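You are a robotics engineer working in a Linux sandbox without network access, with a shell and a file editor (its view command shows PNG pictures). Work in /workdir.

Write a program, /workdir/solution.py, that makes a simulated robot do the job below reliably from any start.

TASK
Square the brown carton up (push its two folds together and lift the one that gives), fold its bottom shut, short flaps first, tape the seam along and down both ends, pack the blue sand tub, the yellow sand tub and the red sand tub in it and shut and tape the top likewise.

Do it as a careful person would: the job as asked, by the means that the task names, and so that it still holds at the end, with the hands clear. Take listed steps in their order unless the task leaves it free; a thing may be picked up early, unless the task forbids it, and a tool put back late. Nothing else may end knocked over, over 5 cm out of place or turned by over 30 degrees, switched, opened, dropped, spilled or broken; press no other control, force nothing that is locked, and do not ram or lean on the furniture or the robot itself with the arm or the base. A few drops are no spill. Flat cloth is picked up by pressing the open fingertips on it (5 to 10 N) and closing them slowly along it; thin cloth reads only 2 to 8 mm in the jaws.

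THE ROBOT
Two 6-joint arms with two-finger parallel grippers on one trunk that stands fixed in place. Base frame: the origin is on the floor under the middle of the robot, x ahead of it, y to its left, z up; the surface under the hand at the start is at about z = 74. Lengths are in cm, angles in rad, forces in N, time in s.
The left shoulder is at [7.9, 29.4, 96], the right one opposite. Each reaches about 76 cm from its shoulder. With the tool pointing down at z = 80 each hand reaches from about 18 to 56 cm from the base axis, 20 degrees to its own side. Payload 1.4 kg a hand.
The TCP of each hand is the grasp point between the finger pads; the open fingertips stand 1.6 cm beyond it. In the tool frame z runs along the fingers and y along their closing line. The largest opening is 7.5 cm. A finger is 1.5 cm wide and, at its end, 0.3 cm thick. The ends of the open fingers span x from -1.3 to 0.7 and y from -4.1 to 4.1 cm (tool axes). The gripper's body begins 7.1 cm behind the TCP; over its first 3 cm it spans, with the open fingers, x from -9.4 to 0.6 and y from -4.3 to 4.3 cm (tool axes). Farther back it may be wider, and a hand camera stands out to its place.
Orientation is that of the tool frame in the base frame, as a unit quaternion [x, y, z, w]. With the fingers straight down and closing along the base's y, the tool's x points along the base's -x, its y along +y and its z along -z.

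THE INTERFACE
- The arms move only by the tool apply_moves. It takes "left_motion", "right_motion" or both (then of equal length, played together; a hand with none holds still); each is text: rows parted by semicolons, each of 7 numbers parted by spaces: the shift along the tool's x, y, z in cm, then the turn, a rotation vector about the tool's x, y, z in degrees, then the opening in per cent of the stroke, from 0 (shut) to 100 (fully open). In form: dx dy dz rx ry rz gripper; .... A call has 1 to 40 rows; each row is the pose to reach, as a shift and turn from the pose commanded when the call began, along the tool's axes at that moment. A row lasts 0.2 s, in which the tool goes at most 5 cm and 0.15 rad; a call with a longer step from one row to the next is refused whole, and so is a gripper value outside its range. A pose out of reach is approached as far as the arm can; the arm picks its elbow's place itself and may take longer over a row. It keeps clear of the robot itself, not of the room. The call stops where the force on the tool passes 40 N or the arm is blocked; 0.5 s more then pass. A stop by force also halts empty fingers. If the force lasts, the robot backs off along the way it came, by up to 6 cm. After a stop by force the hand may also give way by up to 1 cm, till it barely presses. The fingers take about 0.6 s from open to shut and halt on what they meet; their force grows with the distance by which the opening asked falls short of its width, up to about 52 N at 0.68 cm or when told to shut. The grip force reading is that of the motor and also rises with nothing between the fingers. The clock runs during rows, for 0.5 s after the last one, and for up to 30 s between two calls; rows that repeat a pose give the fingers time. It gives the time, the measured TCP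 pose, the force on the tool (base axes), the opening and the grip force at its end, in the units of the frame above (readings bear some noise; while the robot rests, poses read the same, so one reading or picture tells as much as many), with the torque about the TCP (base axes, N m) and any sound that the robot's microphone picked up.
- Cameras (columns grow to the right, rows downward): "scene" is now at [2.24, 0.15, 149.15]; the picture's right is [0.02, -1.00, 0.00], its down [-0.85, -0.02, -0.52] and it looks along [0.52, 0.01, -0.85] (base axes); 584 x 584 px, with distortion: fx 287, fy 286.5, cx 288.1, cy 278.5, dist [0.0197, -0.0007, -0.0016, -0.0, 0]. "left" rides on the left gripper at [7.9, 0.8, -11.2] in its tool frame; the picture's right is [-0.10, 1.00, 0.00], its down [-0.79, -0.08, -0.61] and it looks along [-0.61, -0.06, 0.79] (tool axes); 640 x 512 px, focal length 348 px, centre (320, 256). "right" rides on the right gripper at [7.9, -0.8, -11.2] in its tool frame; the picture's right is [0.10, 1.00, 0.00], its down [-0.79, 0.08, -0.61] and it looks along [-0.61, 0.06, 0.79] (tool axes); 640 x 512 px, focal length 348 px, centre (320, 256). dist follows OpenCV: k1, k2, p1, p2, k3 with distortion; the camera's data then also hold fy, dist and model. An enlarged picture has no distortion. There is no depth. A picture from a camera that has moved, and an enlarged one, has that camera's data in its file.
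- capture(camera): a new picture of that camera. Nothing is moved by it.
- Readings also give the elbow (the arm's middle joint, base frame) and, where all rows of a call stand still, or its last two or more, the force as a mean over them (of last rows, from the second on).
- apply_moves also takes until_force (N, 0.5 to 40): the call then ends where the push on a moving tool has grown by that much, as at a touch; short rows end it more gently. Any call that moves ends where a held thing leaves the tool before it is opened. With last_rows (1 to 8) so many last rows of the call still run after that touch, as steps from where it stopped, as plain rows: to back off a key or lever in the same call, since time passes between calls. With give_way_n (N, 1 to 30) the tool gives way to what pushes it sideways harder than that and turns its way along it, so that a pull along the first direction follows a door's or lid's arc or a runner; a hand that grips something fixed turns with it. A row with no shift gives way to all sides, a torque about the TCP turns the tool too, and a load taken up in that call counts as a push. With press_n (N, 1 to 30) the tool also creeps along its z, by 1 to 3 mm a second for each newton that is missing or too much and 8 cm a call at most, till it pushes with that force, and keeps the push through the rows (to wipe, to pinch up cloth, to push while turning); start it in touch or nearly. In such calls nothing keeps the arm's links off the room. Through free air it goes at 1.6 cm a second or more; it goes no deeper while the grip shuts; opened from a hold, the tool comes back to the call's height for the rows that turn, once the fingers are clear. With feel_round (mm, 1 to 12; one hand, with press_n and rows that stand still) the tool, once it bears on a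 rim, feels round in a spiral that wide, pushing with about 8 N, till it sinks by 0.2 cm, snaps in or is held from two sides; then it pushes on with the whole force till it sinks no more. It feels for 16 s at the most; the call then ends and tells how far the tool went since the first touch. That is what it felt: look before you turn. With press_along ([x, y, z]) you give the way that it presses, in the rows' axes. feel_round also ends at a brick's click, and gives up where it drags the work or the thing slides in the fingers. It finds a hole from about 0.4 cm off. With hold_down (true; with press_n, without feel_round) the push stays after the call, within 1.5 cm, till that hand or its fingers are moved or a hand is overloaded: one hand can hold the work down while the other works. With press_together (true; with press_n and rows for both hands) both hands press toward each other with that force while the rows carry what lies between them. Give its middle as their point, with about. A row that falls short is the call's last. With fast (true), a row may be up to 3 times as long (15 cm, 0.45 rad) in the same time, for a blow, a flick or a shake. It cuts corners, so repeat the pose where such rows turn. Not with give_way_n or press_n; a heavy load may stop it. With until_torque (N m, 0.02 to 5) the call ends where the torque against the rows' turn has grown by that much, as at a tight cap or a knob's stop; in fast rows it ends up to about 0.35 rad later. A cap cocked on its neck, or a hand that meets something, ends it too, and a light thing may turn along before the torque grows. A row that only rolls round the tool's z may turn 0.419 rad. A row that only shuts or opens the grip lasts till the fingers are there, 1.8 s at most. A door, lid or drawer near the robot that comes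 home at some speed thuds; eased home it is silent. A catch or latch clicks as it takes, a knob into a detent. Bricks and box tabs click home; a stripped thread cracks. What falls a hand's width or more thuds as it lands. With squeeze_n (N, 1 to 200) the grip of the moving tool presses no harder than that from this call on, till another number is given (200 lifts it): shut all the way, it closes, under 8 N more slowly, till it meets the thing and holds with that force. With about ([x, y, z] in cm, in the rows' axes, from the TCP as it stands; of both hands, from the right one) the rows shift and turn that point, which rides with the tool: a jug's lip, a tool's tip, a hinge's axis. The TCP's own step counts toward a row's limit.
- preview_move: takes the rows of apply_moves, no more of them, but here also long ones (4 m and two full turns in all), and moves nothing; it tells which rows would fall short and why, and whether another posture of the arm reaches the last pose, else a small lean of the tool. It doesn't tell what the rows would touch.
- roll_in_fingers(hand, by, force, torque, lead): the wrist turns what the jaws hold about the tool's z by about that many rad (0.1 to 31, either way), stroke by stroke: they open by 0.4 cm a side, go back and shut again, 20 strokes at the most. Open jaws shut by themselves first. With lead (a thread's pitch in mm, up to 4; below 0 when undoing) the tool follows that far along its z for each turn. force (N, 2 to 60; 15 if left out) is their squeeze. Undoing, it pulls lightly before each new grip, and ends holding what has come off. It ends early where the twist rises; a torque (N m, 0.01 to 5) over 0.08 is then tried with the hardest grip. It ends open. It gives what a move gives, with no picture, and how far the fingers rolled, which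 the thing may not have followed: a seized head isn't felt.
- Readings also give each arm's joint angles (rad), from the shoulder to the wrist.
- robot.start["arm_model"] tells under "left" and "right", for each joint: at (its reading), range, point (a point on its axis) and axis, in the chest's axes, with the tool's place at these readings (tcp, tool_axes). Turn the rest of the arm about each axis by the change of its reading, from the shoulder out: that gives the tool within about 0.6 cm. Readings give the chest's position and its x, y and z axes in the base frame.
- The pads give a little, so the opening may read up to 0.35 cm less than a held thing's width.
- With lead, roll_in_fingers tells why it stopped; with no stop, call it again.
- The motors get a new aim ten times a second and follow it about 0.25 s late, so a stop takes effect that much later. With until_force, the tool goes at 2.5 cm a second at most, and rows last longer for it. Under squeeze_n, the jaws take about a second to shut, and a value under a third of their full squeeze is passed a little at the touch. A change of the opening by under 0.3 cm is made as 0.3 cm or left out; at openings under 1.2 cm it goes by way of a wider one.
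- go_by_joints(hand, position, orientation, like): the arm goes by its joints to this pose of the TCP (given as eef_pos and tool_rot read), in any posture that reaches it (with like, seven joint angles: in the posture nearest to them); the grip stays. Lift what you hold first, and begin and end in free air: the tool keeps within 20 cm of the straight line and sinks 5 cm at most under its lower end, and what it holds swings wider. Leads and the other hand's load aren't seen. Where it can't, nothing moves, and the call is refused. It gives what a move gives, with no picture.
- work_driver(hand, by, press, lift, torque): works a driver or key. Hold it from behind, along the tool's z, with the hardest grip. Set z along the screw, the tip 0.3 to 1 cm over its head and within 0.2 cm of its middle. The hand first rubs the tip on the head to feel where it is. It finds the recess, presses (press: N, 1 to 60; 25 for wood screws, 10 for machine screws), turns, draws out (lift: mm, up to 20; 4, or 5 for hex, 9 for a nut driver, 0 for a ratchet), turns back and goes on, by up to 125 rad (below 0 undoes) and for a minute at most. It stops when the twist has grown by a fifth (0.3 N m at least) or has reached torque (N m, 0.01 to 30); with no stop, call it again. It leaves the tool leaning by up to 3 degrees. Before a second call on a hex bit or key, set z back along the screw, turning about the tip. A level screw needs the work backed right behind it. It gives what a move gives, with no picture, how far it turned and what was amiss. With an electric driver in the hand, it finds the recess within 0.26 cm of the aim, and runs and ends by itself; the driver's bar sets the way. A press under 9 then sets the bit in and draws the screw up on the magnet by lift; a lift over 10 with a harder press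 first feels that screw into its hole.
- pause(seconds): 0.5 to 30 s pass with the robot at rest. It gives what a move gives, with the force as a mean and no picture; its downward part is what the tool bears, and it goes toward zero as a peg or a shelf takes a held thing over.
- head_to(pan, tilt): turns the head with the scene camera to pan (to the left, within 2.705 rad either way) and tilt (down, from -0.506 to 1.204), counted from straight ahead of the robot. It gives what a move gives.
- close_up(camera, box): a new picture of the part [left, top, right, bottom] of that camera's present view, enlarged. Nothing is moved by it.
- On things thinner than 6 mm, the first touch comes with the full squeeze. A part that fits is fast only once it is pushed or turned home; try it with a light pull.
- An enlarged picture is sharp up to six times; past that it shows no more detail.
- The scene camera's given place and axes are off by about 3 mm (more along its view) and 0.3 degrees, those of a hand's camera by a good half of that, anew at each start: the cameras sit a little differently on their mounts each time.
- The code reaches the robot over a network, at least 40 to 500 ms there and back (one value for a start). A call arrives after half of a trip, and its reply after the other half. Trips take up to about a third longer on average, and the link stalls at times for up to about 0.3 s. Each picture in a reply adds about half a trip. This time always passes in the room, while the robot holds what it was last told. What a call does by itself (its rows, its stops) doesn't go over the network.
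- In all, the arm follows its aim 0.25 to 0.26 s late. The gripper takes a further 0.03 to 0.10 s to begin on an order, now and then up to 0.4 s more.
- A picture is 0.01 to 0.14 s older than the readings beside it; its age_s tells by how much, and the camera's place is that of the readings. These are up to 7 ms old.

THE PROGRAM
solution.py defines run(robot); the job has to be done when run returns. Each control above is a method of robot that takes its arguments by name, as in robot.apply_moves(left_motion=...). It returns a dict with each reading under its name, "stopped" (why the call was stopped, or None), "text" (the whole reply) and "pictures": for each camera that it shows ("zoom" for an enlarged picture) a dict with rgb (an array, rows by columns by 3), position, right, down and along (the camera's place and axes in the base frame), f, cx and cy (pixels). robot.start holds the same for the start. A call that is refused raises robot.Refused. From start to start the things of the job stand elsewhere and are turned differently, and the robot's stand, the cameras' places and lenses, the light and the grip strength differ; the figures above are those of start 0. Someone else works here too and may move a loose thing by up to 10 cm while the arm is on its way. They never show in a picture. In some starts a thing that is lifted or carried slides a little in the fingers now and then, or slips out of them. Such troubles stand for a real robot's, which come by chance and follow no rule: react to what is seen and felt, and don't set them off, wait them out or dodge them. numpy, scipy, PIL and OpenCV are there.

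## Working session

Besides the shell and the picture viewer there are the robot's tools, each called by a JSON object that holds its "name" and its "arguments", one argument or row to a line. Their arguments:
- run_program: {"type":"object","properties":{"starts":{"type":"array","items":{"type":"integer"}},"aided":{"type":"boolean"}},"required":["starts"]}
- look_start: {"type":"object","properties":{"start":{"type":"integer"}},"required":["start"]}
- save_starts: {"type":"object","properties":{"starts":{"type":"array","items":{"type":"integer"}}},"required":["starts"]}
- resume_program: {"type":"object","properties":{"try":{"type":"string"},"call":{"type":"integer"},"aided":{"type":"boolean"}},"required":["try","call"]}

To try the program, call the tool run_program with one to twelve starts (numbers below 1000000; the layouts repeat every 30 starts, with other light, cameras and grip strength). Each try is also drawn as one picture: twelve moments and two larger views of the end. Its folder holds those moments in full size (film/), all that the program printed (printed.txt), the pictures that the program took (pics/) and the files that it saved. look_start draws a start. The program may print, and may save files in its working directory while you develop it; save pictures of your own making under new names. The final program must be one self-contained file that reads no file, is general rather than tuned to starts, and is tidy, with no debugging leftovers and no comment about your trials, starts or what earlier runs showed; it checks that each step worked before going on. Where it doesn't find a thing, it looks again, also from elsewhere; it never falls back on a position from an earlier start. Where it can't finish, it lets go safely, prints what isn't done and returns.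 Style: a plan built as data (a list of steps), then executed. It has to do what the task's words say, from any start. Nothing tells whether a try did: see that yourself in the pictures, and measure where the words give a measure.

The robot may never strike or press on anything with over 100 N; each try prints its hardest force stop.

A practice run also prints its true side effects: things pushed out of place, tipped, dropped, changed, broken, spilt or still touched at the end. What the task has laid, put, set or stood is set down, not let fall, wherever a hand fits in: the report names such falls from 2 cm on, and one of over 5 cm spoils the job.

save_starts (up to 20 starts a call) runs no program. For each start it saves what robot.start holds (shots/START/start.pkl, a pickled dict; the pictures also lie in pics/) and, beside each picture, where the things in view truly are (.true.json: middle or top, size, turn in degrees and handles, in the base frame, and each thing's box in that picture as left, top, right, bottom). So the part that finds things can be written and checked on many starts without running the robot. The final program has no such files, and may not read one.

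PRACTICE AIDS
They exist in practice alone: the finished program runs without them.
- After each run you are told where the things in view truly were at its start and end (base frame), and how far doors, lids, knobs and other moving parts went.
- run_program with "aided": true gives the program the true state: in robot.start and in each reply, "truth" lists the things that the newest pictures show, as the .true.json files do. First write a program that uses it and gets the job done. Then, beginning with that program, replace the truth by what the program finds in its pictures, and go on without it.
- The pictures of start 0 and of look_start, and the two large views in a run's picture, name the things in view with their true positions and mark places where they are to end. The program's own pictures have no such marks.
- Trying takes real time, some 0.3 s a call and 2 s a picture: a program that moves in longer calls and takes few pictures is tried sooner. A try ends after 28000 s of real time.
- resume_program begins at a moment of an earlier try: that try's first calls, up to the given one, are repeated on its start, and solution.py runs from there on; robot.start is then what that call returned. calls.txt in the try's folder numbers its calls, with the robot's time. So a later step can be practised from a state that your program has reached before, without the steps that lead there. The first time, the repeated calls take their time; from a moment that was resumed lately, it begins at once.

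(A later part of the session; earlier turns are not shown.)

View /workdir/tmp/v.png

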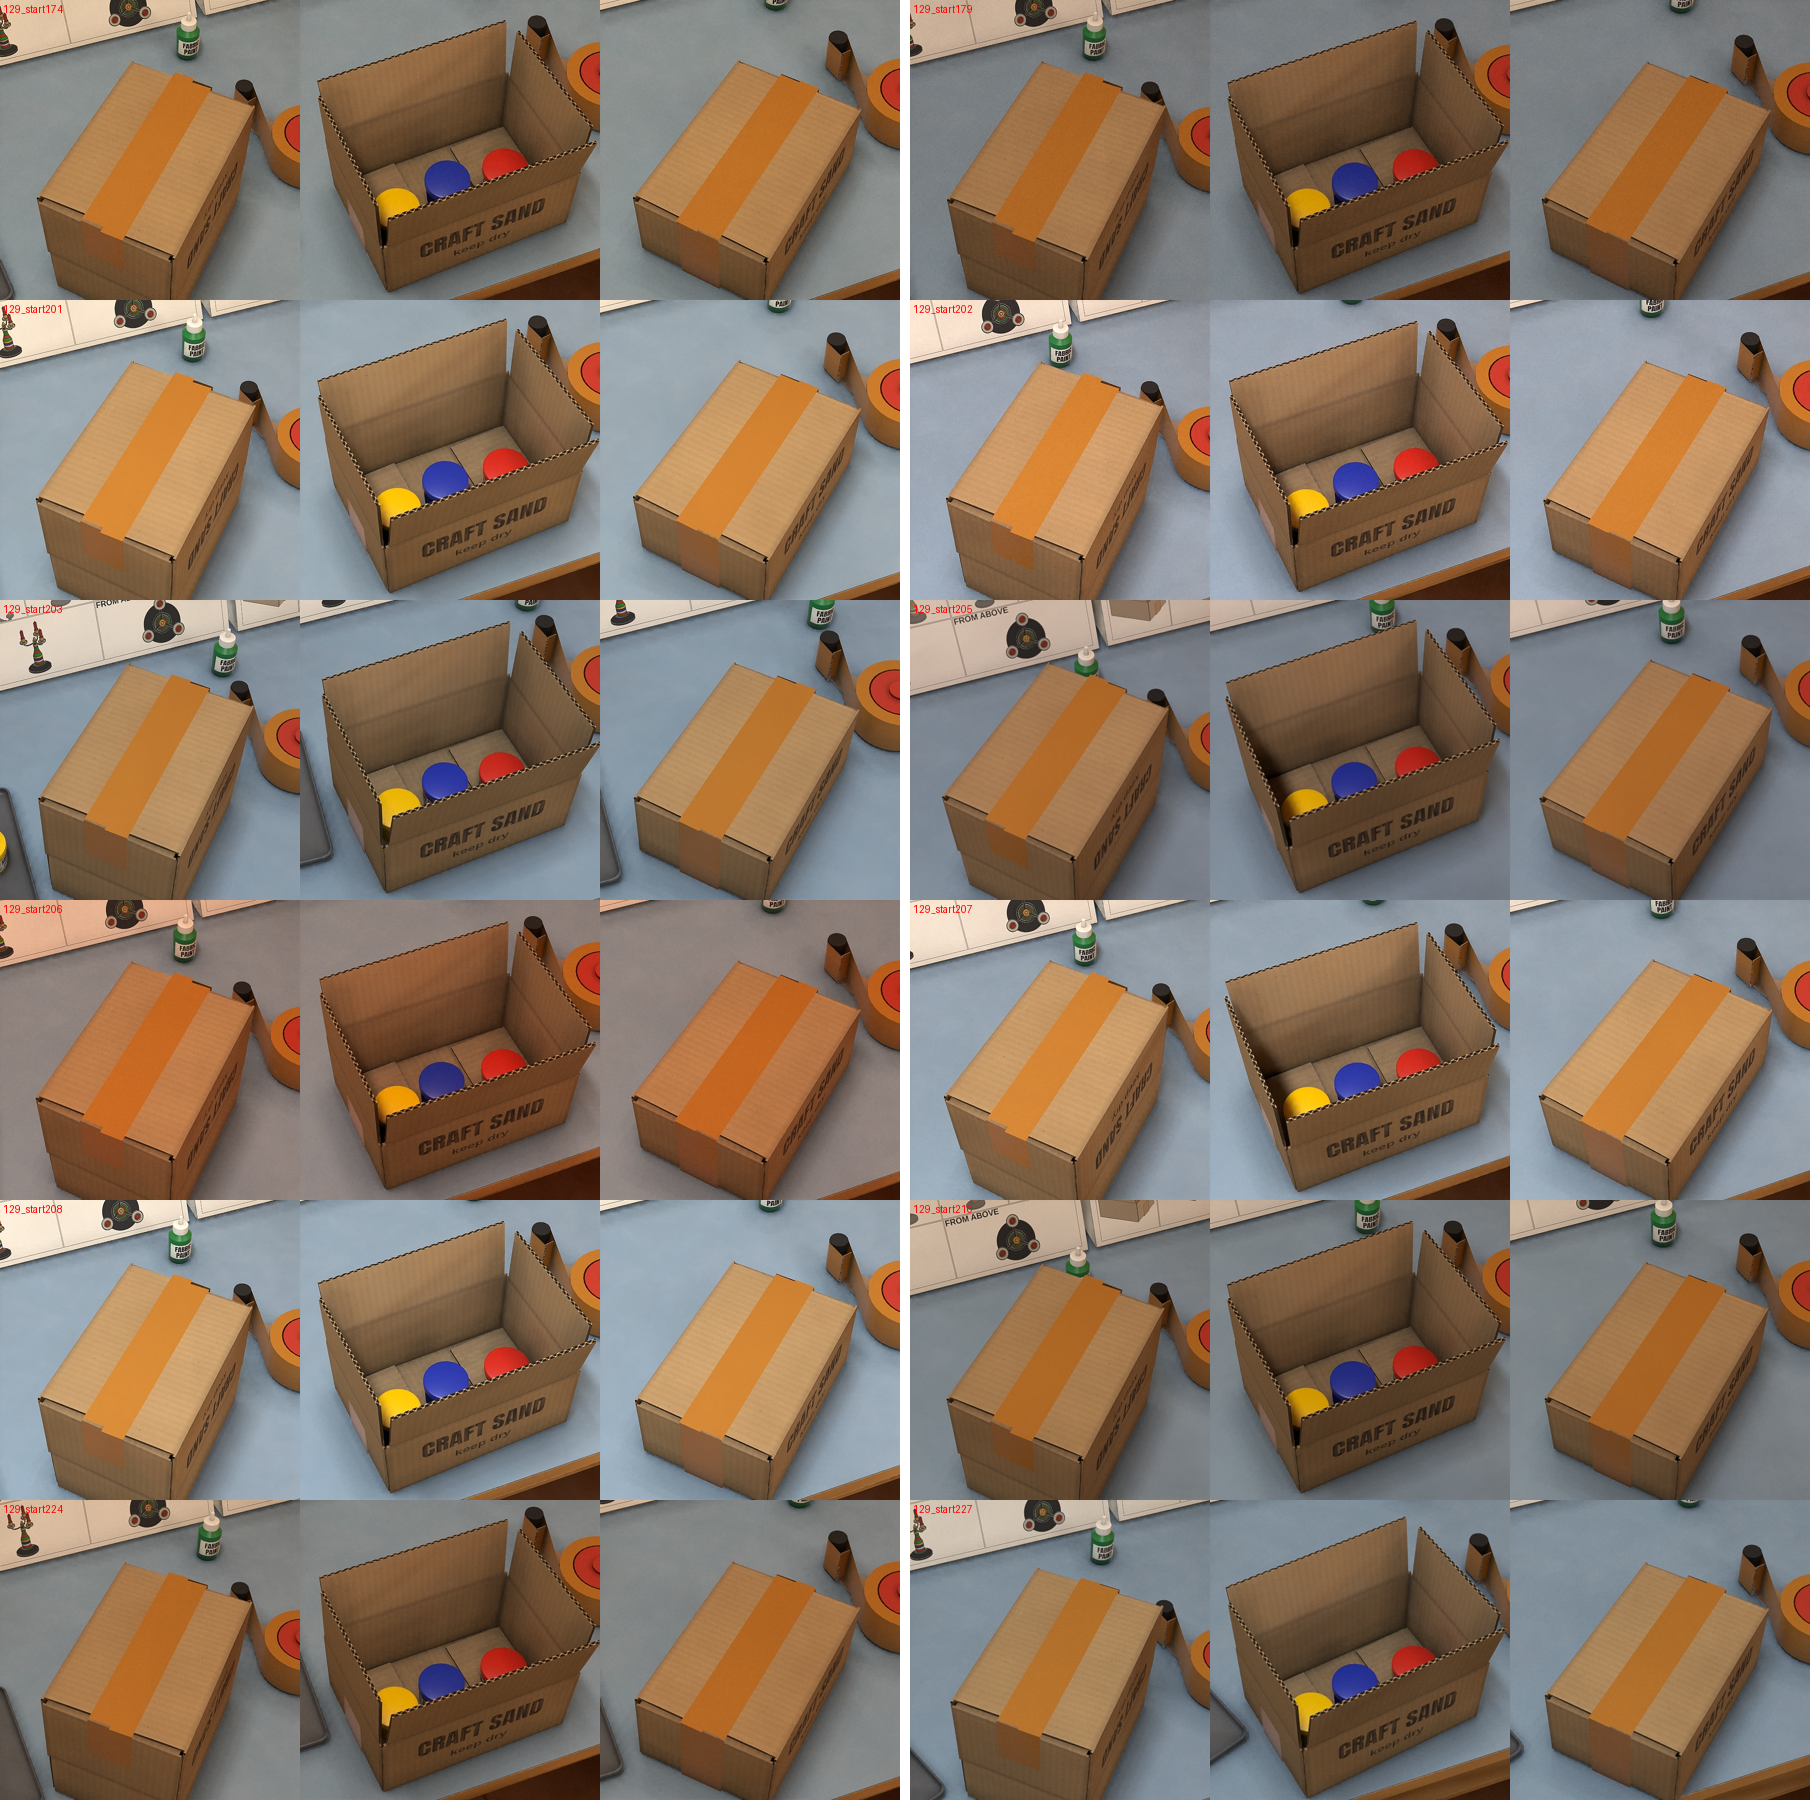

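View /workdir/tmp/m.png

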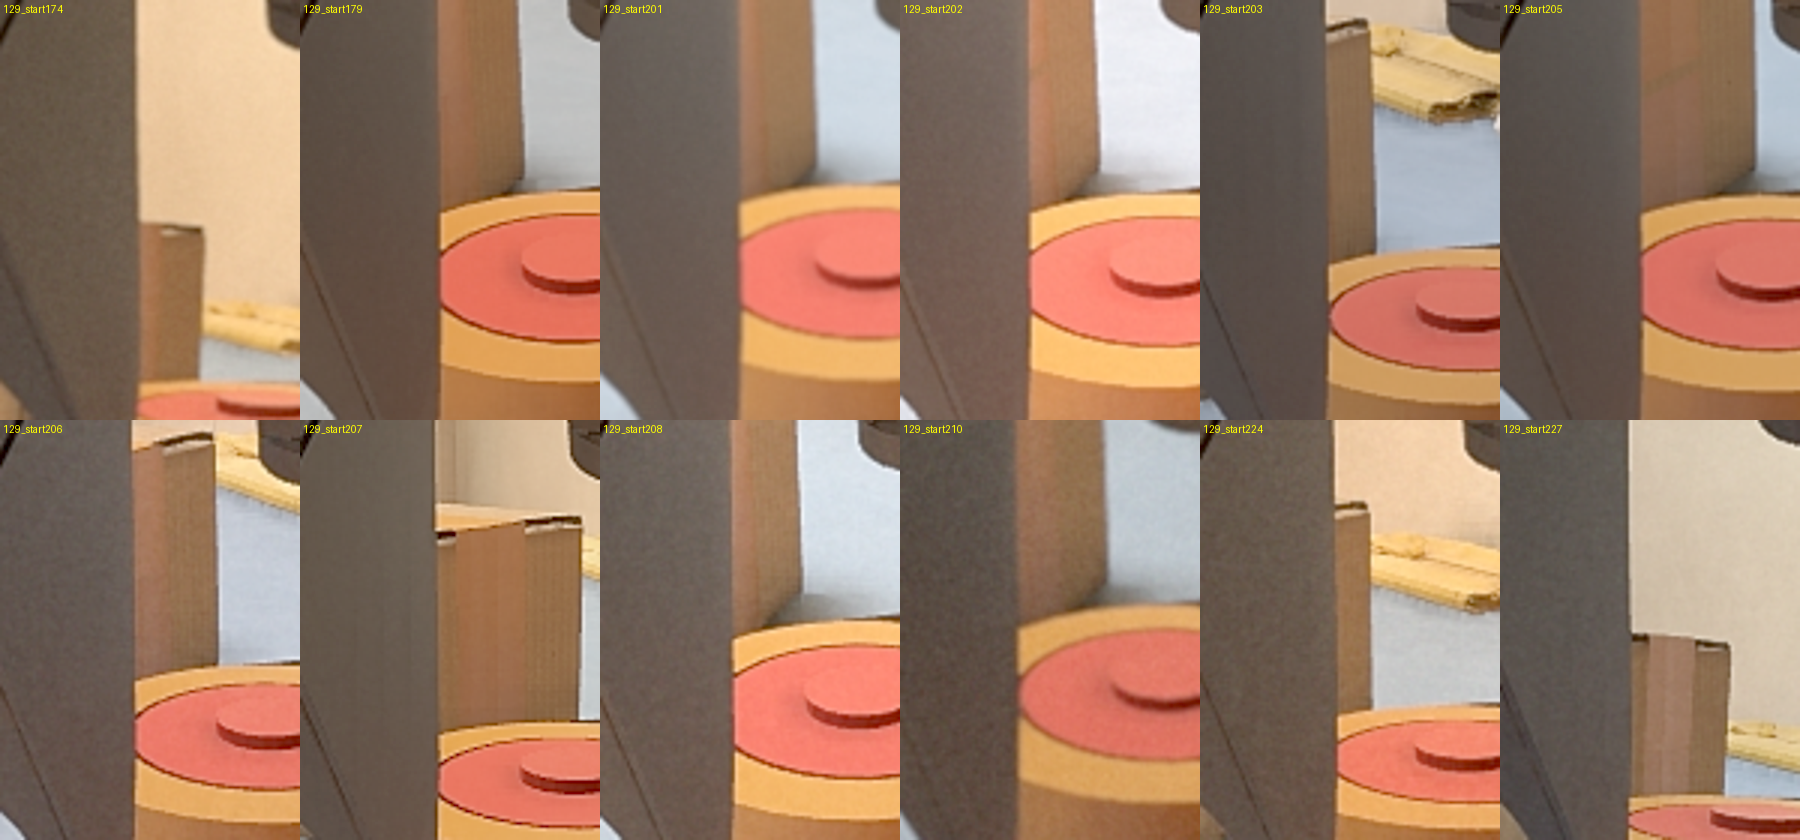

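{"name": "run_program", "arguments": {
  "starts": [211,212,213,214,215,216,217,218,219,220,221,222]
}}

```text
start 211: the program ran to its end; ended at 1244 s after 617 calls; force stops 0; side effects: none; picture: runs/130_start211/film.png
truly, at the start (base frame, cm): brown carton middle [46.4, -19.4, 74.2], turned -78.0 degrees; blue sand tub middle [48.6, 13.9, 76.5], turned -108.0 degrees; brown carton inside top [42.1, -20.3, 81.8], turned -78.0 degrees; yellow sand tub middle [51.6, 4.6, 76.5], turned -70.0 degrees; red sand tub middle [57.7, 12.4, 76.5], turned -101.0 degrees; brown carton left bottom flap middle [37.4, -17.7, 74.8], turned to 0.0 degrees (shut 90.0, open 0.0); brown carton front bottom flap middle [37.8, -21.3, 74.2], turned to 0.0 degrees (shut 90.0, open 0.0); brown carton left wall middle [45.7, -15.9, 74.8], turned to 2.0 degrees (shut 90.0, open 0.0); brown carton back bottom flap middle [41.0, -35.9, 75.1], turned to 0.0 degrees (shut 90.0, open 0.0); brown carton back wall middle [49.7, -34.0, 75.1], turned to 178.0 degrees (shut 90.0, open 0.0); brown carton left top flap middle [54.0, -14.1, 74.8], turned to 0.0 degrees (shut 90.0, open 0.0); brown carton front top flap middle [55.1, -17.5, 74.2], turned to 0.0 degrees (shut 90.0, open 0.0); order tray middle [52.7, 9.3, 74.6], turned -89.0 degrees; brown carton back top flap middle [58.3, -32.1, 75.1], turned to 0.0 degrees (shut 90.0, open 0.0); folded yellow t-shirt middle [51.8, 35.8, 77.1], turned -89.0 degrees; folded yellow t-shirt middle [52.9, 35.1, 75.0], turned -91.0 degrees
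truly, at the end (base frame, cm): red sand tub middle [50.8, -27.6, 76.8], turned 172.0 degrees; brown carton back wall middle [41.3, -27.1, 79.2], turned to 91.2 degrees (shut 90.0, open 0.0); folded yellow t-shirt middle [51.8, 35.8, 77.1], turned -89.0 degrees; brown carton back top flap middle [44.3, -24.6, 84.3], turned to 90.2 degrees (shut 90.0, open 0.0); folded yellow t-shirt middle [52.9, 35.1, 75.0], turned -91.0 degrees; brown carton right top flap middle [51.8, -27.6, 83.9], turned to 89.9 degrees (shut 90.0, open 0.0); brown carton left top flap middle [42.4, -16.3, 83.9], turned to 89.9 degrees (shut 90.0, open 0.0); brown carton right wall middle [54.4, -30.5, 79.2], turned to 88.8 degrees (shut 90.0, open 0.0)
truly, parts that move: brown carton left bottom flap turns from 90 (shut) to 0 (open) degrees: 0 at the start, 0 to 145.9 on the way, 89.7 at the end; brown carton front bottom flap turns from 90 (shut) to 0 (open) degrees: 0 at the start, -35.1 to 90.3 on the way, 89.9 at the end; brown carton left wall turns from 90 (shut) to 0 (open) degrees: 2 at the start, 2 to 135 on the way, 88.8 at the end; brown carton back bottom flap turns from 90 (shut) to 0 (open) degrees: 0 at the start, -19.4 to 90.3 on the way, 90 at the end; brown carton back wall turns from 90 (shut) to 0 (open) degrees: 178 at the start, 45 to 178 on the way, 91.2 at the end; brown carton left top flap turns from 90 (shut) to 0 (open) degrees: 0 at the start, 0 to 125.3 on the way, 89.9 at the end; brown carton front top flap turns from 90 (shut) to 0 (open) degrees: 0 at the start, -22.5 to 90.3 on the way, 90.2 at the end; brown carton back top flap turns from 90 (shut) to 0 (open) degrees: 0 at the start, -34 to 90.3 on the way, 90.2 at the end
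The carton is packed and taped.

start 212: the program ran to its end; ended at 1322 s after 657 calls; force stops 0; side effects: none; picture: runs/130_start212/film.png
truly, at the start (base frame, cm): brown carton middle [51.5, -18.0, 74.2], turned -82.0 degrees; blue sand tub middle [49.7, 15.9, 76.5], turned -125.0 degrees; brown carton inside top [47.1, -18.6, 81.8], turned -82.0 degrees; yellow sand tub middle [49.7, 6.1, 76.5], turned -88.0 degrees; red sand tub middle [57.8, 11.7, 76.5], turned -119.0 degrees; order tray middle [52.2, 10.2, 74.6], turned -107.0 degrees; brown carton left bottom flap middle [42.6, -15.7, 74.8], turned to 0.0 degrees (shut 90.0, open 0.0); brown carton front bottom flap middle [42.7, -19.2, 74.2], turned to 0.0 degrees (shut 90.0, open 0.0); brown carton left wall middle [51.0, -14.6, 74.8], turned to 2.0 degrees (shut 90.0, open 0.0); folded yellow t-shirt middle [56.8, 35.8, 77.1], turned -89.0 degrees; folded yellow t-shirt middle [57.9, 35.1, 75.0], turned -91.0 degrees; brown carton back bottom flap middle [44.7, -34.1, 75.1], turned to 0.0 degrees (shut 90.0, open 0.0); brown carton left top flap middle [59.4, -13.4, 74.8], turned to 0.0 degrees (shut 90.0, open 0.0)
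truly, at the end (base frame, cm): brown carton middle [56.1, -17.8, 79.2], turned -50.0 degrees; red sand tub middle [54.0, -28.2, 76.8], turned -152.0 degrees; brown carton back wall middle [44.5, -27.8, 79.2], turned to 91.1 degrees (shut 90.0, open 0.0); brown carton back top flap middle [47.5, -25.4, 84.3], turned to 90.2 degrees (shut 90.0, open 0.0); folded yellow t-shirt middle [56.8, 35.8, 77.1], turned -89.0 degrees; folded yellow t-shirt middle [57.9, 35.1, 75.0], turned -91.0 degrees; brown carton right top flap middle [55.0, -28.5, 83.9], turned to 89.9 degrees (shut 90.0, open 0.0); brown carton back bottom flap middle [47.5, -25.4, 74.2], turned to 90.0 degrees (shut 90.0, open 0.0); brown carton left top flap middle [45.7, -17.1, 83.9], turned to 89.9 degrees (shut 90.0, open 0.0)
truly, parts that move: brown carton left bottom flap turns from 90 (shut) to 0 (open) degrees: 0 at the start, 0 to 144.6 on the way, 89.7 at the end; brown carton front bottom flap turns from 90 (shut) to 0 (open) degrees: 0 at the start, -35.3 to 90.3 on the way, 90 at the end; brown carton left wall turns from 90 (shut) to 0 (open) degrees: 2 at the start, 2 to 135 on the way, 88.9 at the end; brown carton back bottom flap turns from 90 (shut) to 0 (open) degrees: 0 at the start, -20.3 to 90.3 on the way, 90 at the end; brown carton left top flap turns from 90 (shut) to 0 (open) degrees: 0 at the start, 0 to 124.7 on the way, 89.9 at the end; brown carton back wall turns from 90 (shut) to 0 (open) degrees: 178 at the start, 45 to 178 on the way, 91.1 at the end; brown carton front top flap turns from 90 (shut) to 0 (open) degrees: 0 at the start, -23 to 90.3 on the way, 90.2 at the end; brown carton back top flap turns from 90 (shut) to 0 (open) degrees: 0 at the start, -34.3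 to 90.3 on the way, 90.2 at the end
Trouble with "tape the bottom": the tape gun has slipped in the fingers.
The carton is packed and taped.

start 213: the program ran to its end; ended at 1335 s after 631 calls; force stops 0; side effects: none; picture: runs/130_start213/film.png
truly, at the start (base frame, cm): blue sand tub middle [47.4, 14.1, 76.5], turned -96.0 degrees; brown carton inside top [43.6, -16.5, 81.8], turned -98.0 degrees; yellow sand tub middle [52.2, 5.6, 76.5], turned -58.0 degrees; red sand tub middle [56.6, 14.4, 76.5], turned -89.0 degrees; brown carton front bottom flap middle [39.2, -15.9, 74.2], turned to 0.0 degrees (shut 90.0, open 0.0); brown carton left bottom flap middle [40.1, -12.4, 74.8], turned to 0.0 degrees (shut 90.0, open 0.0); brown carton back bottom flap middle [37.0, -30.7, 75.1], turned to 0.0 degrees (shut 90.0, open 0.0); brown carton left wall middle [48.5, -13.7, 74.8], turned to 2.0 degrees (shut 90.0, open 0.0); brown carton back wall middle [45.8, -32.0, 75.1], turned to 178.0 degrees (shut 90.0, open 0.0); folded yellow t-shirt middle [51.8, 35.8, 77.1], turned -89.0 degrees; brown carton front top flap middle [56.8, -18.5, 74.2], turned to 0.0 degrees (shut 90.0, open 0.0); brown carton left top flap middle [56.9, -14.9, 74.8], turned to 0.0 degrees (shut 90.0, open 0.0); brown carton back top flap middle [54.6, -33.3, 75.1], turned to 0.0 degrees (shut 90.0, open 0.0); folded yellow t-shirt middle [52.9, 35.1, 75.0], turned -91.0 degrees; order tray middle [52.3, 10.4, 74.6], turned -77.0 degrees
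truly, at the end (base frame, cm): red sand tub middle [51.9, -27.6, 76.8], turned -106.0 degrees; folded yellow t-shirt middle [51.8, 35.8, 77.1], turned -89.0 degrees; brown carton back wall middle [41.9, -27.4, 79.2], turned to 91.1 degrees (shut 90.0, open 0.0); brown carton back top flap middle [44.8, -24.8, 84.3], turned to 90.2 degrees (shut 90.0, open 0.0); folded yellow t-shirt middle [52.9, 35.1, 75.0], turned -91.0 degrees; brown carton right top flap middle [52.4, -27.7, 83.9], turned to 89.9 degrees (shut 90.0, open 0.0); brown carton left top flap middle [42.7, -16.6, 83.9], turned to 89.9 degrees (shut 90.0, open 0.0); brown carton right wall middle [55.0, -30.5, 79.2], turned to 88.9 degrees (shut 90.0, open 0.0)
truly, parts that move: brown carton front bottom flap turns from 90 (shut) to 0 (open) degrees: 0 at the start, -35.1 to 90.2 on the way, 89.9 at the end; brown carton left bottom flap turns from 90 (shut) to 0 (open) degrees: 0 at the start, 0 to 145.4 on the way, 89.7 at the end; brown carton back bottom flap turns from 90 (shut) to 0 (open) degrees: 0 at the start, -19.9 to 90.3 on the way, 90 at the end; brown carton left wall turns from 90 (shut) to 0 (open) degrees: 2 at the start, 2 to 135 on the way, 88.9 at the end; brown carton back wall turns from 90 (shut) to 0 (open) degrees: 178 at the start, 45 to 178 on the way, 91.1 at the end; brown carton front top flap turns from 90 (shut) to 0 (open) degrees: 0 at the start, -21.7 to 90.3 on the way, 90.2 at the end; brown carton left top flap turns from 90 (shut) to 0 (open) degrees: 0 at the start, 0 to 124.9 on the way, 89.9 at the end; brown carton back top flap turns from 90 (shut) to 0 (open) degrees: 0 at the start, -34.2 to 90.3 on the way, 90.2 at the end
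Trouble with "lay the gun ready for the bottom": a move was stopped: stopped in row 4 (right hand): the held thing left the tool; the commanded pose is now the measured one.
The carton is packed and taped.

start 214: the program ran to its end; ended at 1260 s after 617 calls; force stops 0; side effects: none; picture: runs/130_start214/film.png
truly, at the start (base frame, cm): brown carton middle [47.2, -16.1, 74.2], turned -82.0 degrees; blue sand tub middle [51.9, 14.1, 76.5], turned -112.0 degrees; brown carton inside top [42.8, -16.7, 81.8], turned -82.0 degrees; yellow sand tub middle [54.1, 4.5, 76.5], turned -75.0 degrees; red sand tub middle [60.8, 11.9, 76.5], turned -105.0 degrees; brown carton left bottom flap middle [38.3, -13.8, 74.8], turned to 0.0 degrees (shut 90.0, open 0.0); brown carton front bottom flap middle [38.4, -17.3, 74.2], turned to 0.0 degrees (shut 90.0, open 0.0); brown carton left wall middle [46.7, -12.6, 74.8], turned to 2.0 degrees (shut 90.0, open 0.0); brown carton back bottom flap middle [40.4, -32.2, 75.1], turned to 0.0 degrees (shut 90.0, open 0.0); brown carton left top flap middle [55.2, -11.5, 74.8], turned to 0.0 degrees (shut 90.0, open 0.0); order tray middle [55.6, 9.1, 74.6], turned -93.0 degrees; brown carton back wall middle [49.2, -30.9, 75.1], turned to 178.0 degrees (shut 90.0, open 0.0); brown carton front top flap middle [56.0, -14.9, 74.2], turned to 0.0 degrees (shut 90.0, open 0.0); folded yellow t-shirt middle [51.8, 35.8, 77.1], turned -89.0 degrees; folded yellow t-shirt middle [52.9, 35.1, 75.0], turned -91.0 degrees; brown carton back top flap middle [58.0, -29.7, 75.1], turned to 0.0 degrees (shut 90.0, open 0.0)
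truly, at the end (base frame, cm): red sand tub middle [51.0, -27.5, 76.8], turned -147.0 degrees; brown carton back wall middle [41.4, -27.1, 79.2], turned to 91.1 degrees (shut 90.0, open 0.0); folded yellow t-shirt middle [51.8, 35.8, 77.1], turned -89.0 degrees; brown carton back top flap middle [44.3, -24.6, 84.3], turned to 90.2 degrees (shut 90.0, open 0.0); folded yellow t-shirt middle [52.9, 35.1, 75.0], turned -91.0 degrees; brown carton right top flap middle [51.9, -27.7, 83.9], turned to 89.9 degrees (shut 90.0, open 0.0); brown carton back bottom flap middle [44.3, -24.6, 74.2], turned to 90.0 degrees (shut 90.0, open 0.0); brown carton left top flap middle [42.5, -16.3, 83.9], turned to 89.9 degrees (shut 90.0, open 0.0); brown carton right wall middle [54.4, -30.6, 79.2], turned to 88.9 degrees (shut 90.0, open 0.0)
truly, parts that move: brown carton left bottom flap turns from 90 (shut) to 0 (open) degrees: 0 at the start, 0 to 145.7 on the way, 89.7 at the end; brown carton front bottom flap turns from 90 (shut) to 0 (open) degrees: 0 at the start, -35.5 to 90.3 on the way, 89.9 at the end; brown carton left wall turns from 90 (shut) to 0 (open) degrees: 2 at the start, 2 to 135 on the way, 88.9 at the end; brown carton back bottom flap turns from 90 (shut) to 0 (open) degrees: 0 at the start, -20.2 to 90.3 on the way, 90 at the end; brown carton left top flap turns from 90 (shut) to 0 (open) degrees: 0 at the start, 0 to 123.9 on the way, 89.9 at the end; brown carton back wall turns from 90 (shut) to 0 (open) degrees: 178 at the start, 45 to 178 on the way, 91.1 at the end; brown carton front top flap turns from 90 (shut) to 0 (open) degrees: 0 at the start, -23.1 to 90.3 on the way, 90.2 at the end; brown carton back top flap turns from 90 (shut) to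 0 (open) degrees: 0 at the start, -34.7 to 90.3 on the way, 90.2 at the end
The carton is packed and taped.

start 215: the program ran to its end; ended at 1414 s after 638 calls; force stops 0; side effects: none; picture: runs/130_start215/film.png
truly, at the start (base frame, cm): brown carton middle [42.8, -6.4, 74.2], turned -90.0 degrees; blue sand tub middle [47.8, 23.9, 76.5], turned -122.0 degrees; brown carton inside top [38.3, -6.4, 81.8], turned -90.0 degrees; yellow sand tub middle [48.4, 14.1, 76.5], turned -85.0 degrees; red sand tub middle [56.2, 20.2, 76.5], turned -116.0 degrees; order tray middle [50.6, 18.4, 74.6], turned -104.0 degrees; brown carton front bottom flap middle [33.9, -6.4, 74.2], turned to 0.0 degrees (shut 90.0, open 0.0); brown carton left bottom flap middle [34.3, -2.9, 74.8], turned to 0.0 degrees (shut 90.0, open 0.0); brown carton back bottom flap middle [34.0, -21.4, 75.1], turned to 0.0 degrees (shut 90.0, open 0.0); brown carton left wall middle [42.8, -2.9, 74.8], turned to 2.0 degrees (shut 90.0, open 0.0); brown carton back wall middle [42.9, -21.4, 75.1], turned to 178.0 degrees (shut 90.0, open 0.0); folded yellow t-shirt middle [46.8, 45.8, 77.1], turned -89.0 degrees; brown carton left top flap middle [51.3, -2.8, 74.8], turned to 0.0 degrees (shut 90.0, open 0.0); folded yellow t-shirt middle [47.9, 45.1, 75.0], turned -91.0 degrees; brown carton front top flap middle [51.7, -6.3, 74.2], turned to 0.0 degrees (shut 90.0, open 0.0); brown carton back top flap middle [51.7, -21.3, 75.1], turned to 0.0 degrees (shut 90.0, open 0.0)
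truly, at the end (base frame, cm): brown carton middle [53.5, -8.5, 79.2], turned -50.0 degrees; red sand tub middle [51.2, -19.1, 76.8], turned 116.0 degrees; folded yellow t-shirt middle [46.8, 45.8, 77.1], turned -89.0 degrees; folded yellow t-shirt middle [47.9, 45.1, 75.0], turned -91.0 degrees; tea towel middle [47.7, -63.9, 76.1], its own corners [[36.5, -64.5, 74.1], [45.6, -68.7, 74.1], [60.5, -66.2, 74.1], [46.2, -66.6, 79.9]], 20% lying open; brown carton back wall middle [41.9, -18.5, 79.2], turned to 91.1 degrees (shut 90.0, open 0.0); order tray middle [50.6, 18.4, 74.6], turned -104.0 degrees; brown carton back top flap middle [44.8, -16.0, 84.3], turned to 90.1 degrees (shut 90.0, open 0.0)
truly, parts that move: brown carton front bottom flap turns from 90 (shut) to 0 (open) degrees: 0 at the start, -34.9 to 90.3 on the way, 89.9 at the end; brown carton left bottom flap turns from 90 (shut) to 0 (open) degrees: 0 at the start, 0 to 144.1 on the way, 89.7 at the end; brown carton back bottom flap turns from 90 (shut) to 0 (open) degrees: 0 at the start, -19.9 to 90.3 on the way, 90 at the end; brown carton left wall turns from 90 (shut) to 0 (open) degrees: 2 at the start, 2 to 135 on the way, 88.9 at the end; brown carton back wall turns from 90 (shut) to 0 (open) degrees: 178 at the start, 45 to 178 on the way, 91.1 at the end; brown carton left top flap turns from 90 (shut) to 0 (open) degrees: 0 at the start, 0 to 126.1 on the way, 89.9 at the end; brown carton front top flap turns from 90 (shut) to 0 (open) degrees: 0 at the start, -19.7 to 90.3 on the way, 90.2 at the end; brown carton back top flap turns from 90 (shut) to 0 (open) degrees: 0 at the start, -34.4 to 90.3 on the way, 90.1 at the end
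Trouble with "pack the red tub": a move was stopped: stopped in row 4 (right hand): the held thing left the tool; the commanded pose is now the measured one.
The carton is packed and taped.

start 216: the program ran to its end; ended at 1368 s after 618 calls; force stops 0; side effects: none; picture: runs/130_start216/film.png
truly, at the start (base frame, cm): brown carton middle [46.3, -19.6, 74.2], turned -61.0 degrees; blue sand tub middle [49.0, 15.4, 76.5], turned -114.0 degrees; brown carton inside top [42.4, -21.8, 81.8], turned -61.0 degrees; yellow sand tub middle [50.9, 5.8, 76.5], turned -77.0 degrees; red sand tub middle [57.8, 12.9, 76.5], turned -107.0 degrees; brown carton left bottom flap middle [37.2, -20.6, 74.8], turned to 0.0 degrees (shut 90.0, open 0.0); order tray middle [52.5, 10.4, 74.6], turned -95.0 degrees; brown carton front bottom flap middle [38.5, -23.9, 74.2], turned to 0.0 degrees (shut 90.0, open 0.0); brown carton left wall middle [44.6, -16.5, 74.8], turned to 2.0 degrees (shut 90.0, open 0.0); brown carton left top flap middle [52.1, -12.5, 74.8], turned to 0.0 degrees (shut 90.0, open 0.0); folded yellow t-shirt middle [51.8, 35.8, 77.1], turned -89.0 degrees; brown carton back bottom flap middle [45.7, -37.0, 75.1], turned to 0.0 degrees (shut 90.0, open 0.0); folded yellow t-shirt middle [52.9, 35.1, 75.0], turned -91.0 degrees; brown carton front top flap middle [54.1, -15.4, 74.2], turned to 0.0 degrees (shut 90.0, open 0.0); brown carton back wall middle [53.5, -32.8, 75.1], turned to 178.0 degrees (shut 90.0, open 0.0); brown carton back top flap middle [61.3, -28.5, 75.1], turned to 0.0 degrees (shut 90.0, open 0.0)
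truly, at the end (base frame, cm): red sand tub middle [51.0, -27.5, 76.8], turned -134.0 degrees; brown carton back wall middle [41.8, -26.8, 79.2], turned to 91.3 degrees (shut 90.0, open 0.0); folded yellow t-shirt middle [51.8, 35.8, 77.1], turned -89.0 degrees; brown carton back top flap middle [44.7, -24.3, 84.3], turned to 90.2 degrees (shut 90.0, open 0.0); folded yellow t-shirt middle [52.9, 35.1, 75.0], turned -91.0 degrees; brown carton right top flap middle [52.3, -27.5, 83.9], turned to 89.9 degrees (shut 90.0, open 0.0); brown carton back bottom flap middle [44.7, -24.3, 74.2], turned to 90.0 degrees (shut 90.0, open 0.0); brown carton left top flap middle [43.0, -16.0, 83.9], turned to 89.9 degrees (shut 90.0, open 0.0); brown carton right wall middle [54.7, -30.4, 79.2], turned to 88.7 degrees (shut 90.0, open 0.0)
truly, parts that move: brown carton left bottom flap turns from 90 (shut) to 0 (open) degrees: 0 at the start, 0 to 145.7 on the way, 89.7 at the end; brown carton front bottom flap turns from 90 (shut) to 0 (open) degrees: 0 at the start, -35 to 90.3 on the way, 90 at the end; brown carton left wall turns from 90 (shut) to 0 (open) degrees: 2 at the start, 2 to 135 on the way, 88.7 at the end; brown carton left top flap turns from 90 (shut) to 0 (open) degrees: 0 at the start, 0 to 126.7 on the way, 89.9 at the end; brown carton back bottom flap turns from 90 (shut) to 0 (open) degrees: 0 at the start, -21 to 90.3 on the way, 90 at the end; brown carton front top flap turns from 90 (shut) to 0 (open) degrees: 0 at the start, -22.1 to 90.3 on the way, 90.2 at the end; brown carton back wall turns from 90 (shut) to 0 (open) degrees: 178 at the start, 45 to 178 on the way, 91.3 at the end; brown carton back top flap turns from 90 (shut) to 0 (open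) degrees: 0 at the start, -34.2 to 90.3 on the way, 90.2 at the end
The carton is packed and taped.

start 217: the program ran to its end; ended at 1522 s after 618 calls; force stops 0; side effects: none; picture: runs/130_start217/film.png
truly, at the start (base frame, cm): blue sand tub middle [48.8, 14.2, 76.5], turned -99.0 degrees; brown carton inside top [38.5, -17.4, 81.8], turned -100.0 degrees; yellow sand tub middle [53.1, 5.4, 76.5], turned -62.0 degrees; red sand tub middle [58.0, 14.1, 76.5], turned -92.0 degrees; brown carton left bottom flap middle [35.1, -13.2, 74.8], turned to 0.0 degrees (shut 90.0, open 0.0); brown carton front bottom flap middle [34.1, -16.6, 74.2], turned to 0.0 degrees (shut 90.0, open 0.0); folded yellow t-shirt middle [46.8, 35.8, 77.1], turned -89.0 degrees; brown carton left wall middle [43.5, -14.7, 74.8], turned to 2.0 degrees (shut 90.0, open 0.0); brown carton back bottom flap middle [31.4, -31.3, 75.1], turned to 0.0 degrees (shut 90.0, open 0.0); folded yellow t-shirt middle [47.9, 35.1, 75.0], turned -91.0 degrees; brown carton back wall middle [40.2, -32.9, 75.1], turned to 178.0 degrees (shut 90.0, open 0.0); brown carton left top flap middle [51.8, -16.3, 74.8], turned to 0.0 degrees (shut 90.0, open 0.0); brown carton front top flap middle [51.6, -19.8, 74.2], turned to 0.0 degrees (shut 90.0, open 0.0); brown carton back top flap middle [48.9, -34.5, 75.1], turned to 0.0 degrees (shut 90.0, open 0.0); white dish middle [67.5, 38.0, 75.1], turned -90.0 degrees; order tray middle [53.5, 10.3, 74.6], turned -80.0 degrees
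truly, at the end (base frame, cm): brown carton middle [53.6, -16.6, 79.2], turned -49.0 degrees; red sand tub middle [51.6, -27.0, 76.8], turned -167.0 degrees; folded yellow t-shirt middle [46.8, 35.8, 77.1], turned -89.0 degrees; folded yellow t-shirt middle [47.9, 35.1, 75.0], turned -91.0 degrees; brown carton back wall middle [42.2, -27.0, 79.2], turned to 91.3 degrees (shut 90.0, open 0.0); brown carton back top flap middle [45.1, -24.5, 84.3], turned to 90.2 degrees (shut 90.0, open 0.0); brown carton right top flap middle [52.7, -27.4, 83.9], turned to 89.9 degrees (shut 90.0, open 0.0); brown carton back bottom flap middle [45.1, -24.5, 74.2], turned to 90.0 degrees (shut 90.0, open 0.0); tea towel middle [47.7, -73.9, 76.1], its own corners [[36.5, -74.5, 74.1], [45.6, -78.7, 74.1], [60.5, -76.2, 74.1], [46.2, -76.6, 79.9]], 20% lying open; brown carton left top flap middle [43.1, -16.2, 83.9], turned to 89.9 degrees (shut 90.0, open 0.0); brown carton right wall middle [55.3, -30.2, 79.2], turned to 88.7 degrees (shut 90.0, open 0.0)
truly, parts that move: brown carton left bottom flap turns from 90 (shut) to 0 (open) degrees: 0 at the start, 0 to 145.8 on the way, 89.7 at the end; brown carton front bottom flap turns from 90 (shut) to 0 (open) degrees: 0 at the start, -34.8 to 90.2 on the way, 89.9 at the end; brown carton left wall turns from 90 (shut) to 0 (open) degrees: 2 at the start, 2 to 135 on the way, 88.7 at the end; brown carton back bottom flap turns from 90 (shut) to 0 (open) degrees: 0 at the start, -19.9 to 90.3 on the way, 90 at the end; brown carton back wall turns from 90 (shut) to 0 (open) degrees: 178 at the start, 45 to 178 on the way, 91.3 at the end; brown carton left top flap turns from 90 (shut) to 0 (open) degrees: 0 at the start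, 0 to 129.4 on the way, 89.9 at the end; brown carton front top flap turns from 90 (shut) to 0 (open) degrees: 0 at the start, -20.1 to 90.3 on the way, 90.2 at the end; brown carton back top flap turns from 90 (shut) to 0 (open) degrees: 0 at the start, -34.3 to 90.3 on the way, 90.2 at the end
The carton is packed and taped.

start 218: the program ran to its end; ended at 1247 s after 621 calls; force stops 0; side effects: none; picture: runs/130_start218/film.png
truly, at the start (base frame, cm): brown carton middle [52.7, -12.0, 74.2], turned -88.0 degrees; blue sand tub middle [51.2, 20.7, 76.5], turned -102.0 degrees; brown carton inside top [48.2, -12.2, 81.8], turned -88.0 degrees; yellow sand tub middle [55.1, 11.7, 76.5], turned -65.0 degrees; red sand tub middle [60.4, 20.0, 76.5], turned -95.0 degrees; order tray middle [55.7, 16.5, 74.6], turned -83.0 degrees; brown carton left bottom flap middle [44.0, -8.9, 74.8], turned to 0.0 degrees (shut 90.0, open 0.0); brown carton front bottom flap middle [43.8, -12.4, 74.2], turned to 0.0 degrees (shut 90.0, open 0.0); brown carton back bottom flap middle [44.4, -27.4, 75.1], turned to 0.0 degrees (shut 90.0, open 0.0); folded yellow t-shirt middle [56.8, 40.8, 77.1], turned -89.0 degrees; brown carton left wall middle [52.5, -8.5, 74.8], turned to 2.0 degrees (shut 90.0, open 0.0); folded yellow t-shirt middle [57.9, 40.1, 75.0], turned -91.0 degrees; brown carton right bottom flap middle [44.9, -30.9, 74.4], turned to -0.0 degrees (shut 90.0, open 0.0); brown carton back wall middle [53.2, -27.0, 75.1], turned to 178.0 degrees (shut 90.0, open 0.0); brown carton left top flap middle [61.0, -8.2, 74.8], turned to 0.0 degrees (shut 90.0, open 0.0); brown carton front top flap middle [61.5, -11.7, 74.2], turned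 to 0.0 degrees (shut 90.0, open 0.0)
truly, at the end (base frame, cm): red sand tub middle [54.6, -26.2, 76.8], turned -151.0 degrees; brown carton back wall middle [45.2, -26.2, 79.2], turned to 91.1 degrees (shut 90.0, open 0.0); brown carton back top flap middle [48.1, -23.7, 84.3], turned to 90.2 degrees (shut 90.0, open 0.0); folded yellow t-shirt middle [56.8, 40.8, 77.1], turned -89.0 degrees; folded yellow t-shirt middle [57.9, 40.1, 75.0], turned -91.0 degrees; brown carton right top flap middle [55.7, -26.6, 83.9], turned to 89.9 degrees (shut 90.0, open 0.0); brown carton left top flap middle [46.1, -15.4, 83.9], turned to 89.9 degrees (shut 90.0, open 0.0)
truly, parts that move: brown carton left bottom flap turns from 90 (shut) to 0 (open) degrees: 0 at the start, 0 to 146.3 on the way, 89.7 at the end; brown carton front bottom flap turns from 90 (shut) to 0 (open) degrees: 0 at the start, -34.9 to 90.3 on the way, 89.9 at the end; brown carton back bottom flap turns from 90 (shut) to 0 (open) degrees: 0 at the start, -19.1 to 90.3 on the way, 90 at the end; brown carton left wall turns from 90 (shut) to 0 (open) degrees: 2 at the start, 2 to 135 on the way, 88.9 at the end; brown carton right bottom flap turns from 90 (shut) to 0 (open) degrees: -0 at the start, -0 to 150.1 on the way, 89.7 at the end; brown carton back wall turns from 90 (shut) to 0 (open) degrees: 178 at the start, 45 to 178 on the way, 91.1 at the end; brown carton left top flap turns from 90 (shut) to 0 (open) degrees: 0 at the start, 0 to 127.2 on the way, 89.9 at the end; brown carton front top flap turns from 90 (shut) to 0 (open) degrees: 0 at the start, -21.3 to 90.3 on the way, 90.3 at the end
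The carton is packed and taped.

start 219: the program ran to its end; ended at 1273 s after 617 calls; force stops 0; side effects: none; picture: runs/130_start219/film.png
truly, at the start (base frame, cm): blue sand tub middle [49.4, 8.3, 76.5], turned -108.0 degrees; brown carton inside top [42.0, -22.4, 81.8], turned -98.0 degrees; yellow sand tub middle [52.3, -1.1, 76.5], turned -70.0 degrees; red sand tub middle [58.4, 6.8, 76.5], turned -101.0 degrees; brown carton left bottom flap middle [38.5, -18.3, 74.8], turned to 0.0 degrees (shut 90.0, open 0.0); brown carton front bottom flap middle [37.6, -21.8, 74.2], turned to 0.0 degrees (shut 90.0, open 0.0); brown carton left wall middle [46.9, -19.6, 74.8], turned to 2.0 degrees (shut 90.0, open 0.0); brown carton back bottom flap middle [35.4, -36.6, 75.1], turned to 0.0 degrees (shut 90.0, open 0.0); brown carton back wall middle [44.2, -37.9, 75.1], turned to 178.0 degrees (shut 90.0, open 0.0); folded yellow t-shirt middle [51.8, 30.8, 77.1], turned -89.0 degrees; brown carton left top flap middle [55.3, -20.8, 74.8], turned to 0.0 degrees (shut 90.0, open 0.0); folded yellow t-shirt middle [52.9, 30.1, 75.0], turned -91.0 degrees; brown carton front top flap middle [55.2, -24.4, 74.2], turned to 0.0 degrees (shut 90.0, open 0.0); brown carton back top flap middle [53.0, -39.2, 75.1], turned to 0.0 degrees (shut 90.0, open 0.0); order tray middle [53.5, 3.7, 74.6], turned -89.0 degrees
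truly, at the end (base frame, cm): brown carton middle [53.3, -16.8, 79.2], turned -49.0 degrees; red sand tub middle [51.5, -27.4, 76.8], turned -135.0 degrees; brown carton back wall middle [41.9, -27.1, 79.2], turned to 91.2 degrees (shut 90.0, open 0.0); folded yellow t-shirt middle [51.8, 30.8, 77.1], turned -89.0 degrees; brown carton back top flap middle [44.8, -24.6, 84.3], turned to 90.2 degrees (shut 90.0, open 0.0); folded yellow t-shirt middle [52.9, 30.1, 75.0], turned -91.0 degrees; brown carton right top flap middle [52.4, -27.6, 83.9], turned to 89.9 degrees (shut 90.0, open 0.0); brown carton back bottom flap middle [44.8, -24.6, 74.2], turned to 90.0 degrees (shut 90.0, open 0.0); brown carton left top flap middle [42.8, -16.4, 83.9], turned to 89.9 degrees (shut 90.0, open 0.0); brown carton right wall middle [54.9, -30.4, 79.2], turned to 88.8 degrees (shut 90.0, open 0.0)
truly, parts that move: brown carton left bottom flap turns from 90 (shut) to 0 (open) degrees: 0 at the start, 0 to 146.1 on the way, 89.7 at the end; brown carton front bottom flap turns from 90 (shut) to 0 (open) degrees: 0 at the start, -34.9 to 90.3 on the way, 89.9 at the end; brown carton left wall turns from 90 (shut) to 0 (open) degrees: 2 at the start, 2 to 135 on the way, 88.8 at the end; brown carton back bottom flap turns from 90 (shut) to 0 (open) degrees: 0 at the start, -19 to 90.3 on the way, 90 at the end; brown carton back wall turns from 90 (shut) to 0 (open) degrees: 178 at the start, 45 to 178 on the way, 91.2 at the end; brown carton left top flap turns from 90 (shut) to 0 (open) degrees: 0 at the start, 0 to 125.5 on the way, 89.9 at the end; brown carton front top flap turns from 90 (shut) to 0 (open) degrees: 0 at the start, -23 to 90.3 on the way, 90.2 at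 the end; brown carton back top flap turns from 90 (shut) to 0 (open) degrees: 0 at the start, -34 to 90.3 on the way, 90.2 at the end
The carton is packed and taped.

start 220: the program ran to its end; ended at 1300 s after 619 calls; force stops 0; side effects: none; picture: runs/130_start220/film.png
truly, at the start (base frame, cm): brown carton middle [41.4, -14.9, 74.2], turned -96.0 degrees; blue sand tub middle [43.2, 20.3, 76.5], turned -99.0 degrees; brown carton inside top [37.0, -14.4, 81.8], turned -96.0 degrees; yellow sand tub middle [47.5, 11.5, 76.5], turned -62.0 degrees; red sand tub middle [52.3, 20.1, 76.5], turned -93.0 degrees; order tray middle [47.9, 16.3, 74.6], turned -81.0 degrees; brown carton left bottom flap middle [33.4, -10.5, 74.8], turned to 0.0 degrees (shut 90.0, open 0.0); brown carton front bottom flap middle [32.6, -13.9, 74.2], turned to 0.0 degrees (shut 90.0, open 0.0); brown carton left wall middle [41.8, -11.4, 74.8], turned to 2.0 degrees (shut 90.0, open 0.0); folded yellow t-shirt middle [46.8, 40.8, 77.1], turned -89.0 degrees; folded yellow t-shirt middle [47.9, 40.1, 75.0], turned -91.0 degrees; brown carton back bottom flap middle [31.1, -28.9, 75.1], turned to 0.0 degrees (shut 90.0, open 0.0); brown carton left top flap middle [50.2, -12.2, 74.8], turned to 0.0 degrees (shut 90.0, open 0.0); brown carton back wall middle [39.9, -29.8, 75.1], turned to 178.0 degrees (shut 90.0, open 0.0); brown carton front top flap middle [50.3, -15.8, 74.2], turned to 0.0 degrees (shut 90.0, open 0.0); brown carton back top flap middle [48.7, -30.7, 75.1], turned to 0.0 degrees (shut 90.0, open 0.0)
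truly, at the end (base frame, cm): red sand tub middle [51.6, -27.3, 76.8], turned -127.0 degrees; folded yellow t-shirt middle [46.8, 40.8, 77.1], turned -89.0 degrees; folded yellow t-shirt middle [47.9, 40.1, 75.0], turned -91.0 degrees; brown carton back wall middle [42.0, -27.0, 79.2], turned to 91.1 degrees (shut 90.0, open 0.0); brown carton back top flap middle [44.9, -24.5, 84.3], turned to 90.2 degrees (shut 90.0, open 0.0); red tape gun middle [51.3, -50.8, 76.9], turned -11.0 degrees; tea towel middle [47.6, -68.8, 75.9], its own corners [[36.3, -69.6, 74.1], [45.6, -73.7, 74.1], [60.7, -71.2, 74.1], [46.3, -71.3, 79.8]], 20% lying open; brown carton right top flap middle [52.5, -27.5, 83.9], turned to 89.9 degrees (shut 90.0, open 0.0); brown carton back bottom flap middle [44.9, -24.5, 74.2], turned to 90.0 degrees (shut 90.0, open 0.0); brown carton left top flap middle [43.0, -16.3, 83.9], turned to 89.9 degrees (shut 90.0, open 0.0); order tray middle [47.9, 16.3, 74.6], turned -81.0 degrees; brown carton right wall middle [55.1, -30.3, 79.2], turned to 88.9 degrees (shut 90.0, open 0.0)
truly, parts that move: brown carton left bottom flap turns from 90 (shut) to 0 (open) degrees: 0 at the start, 0 to 145.8 on the way, 89.7 at the end; brown carton front bottom flap turns from 90 (shut) to 0 (open) degrees: 0 at the start, -34.8 to 90.3 on the way, 89.9 at the end; brown carton left wall turns from 90 (shut) to 0 (open) degrees: 2 at the start, 2 to 135 on the way, 88.9 at the end; brown carton back bottom flap turns from 90 (shut) to 0 (open) degrees: 0 at the start, -19.2 to 90.3 on the way, 90 at the end; brown carton left top flap turns from 90 (shut) to 0 (open) degrees: 0 at the start, 0 to 128.1 on the way, 89.9 at the end; brown carton back wall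 turns from 90 (shut) to 0 (open) degrees: 178 at the start, 45 to 178 on the way, 91.1 at the end; brown carton front top flap turns from 90 (shut) to 0 (open) degrees: 0 at the start, -24.4 to 90.3 on the way, 90.3 at the end; brown carton back top flap turns from 90 (shut) to 0 (open) degrees: 0 at the start, -34 to 90.3 on the way, 90.2 at the end
The carton is packed and taped.

start 221: the program ran to its end; ended at 1340 s after 617 calls; force stops 0; side effects: none; picture: runs/130_start221/film.png
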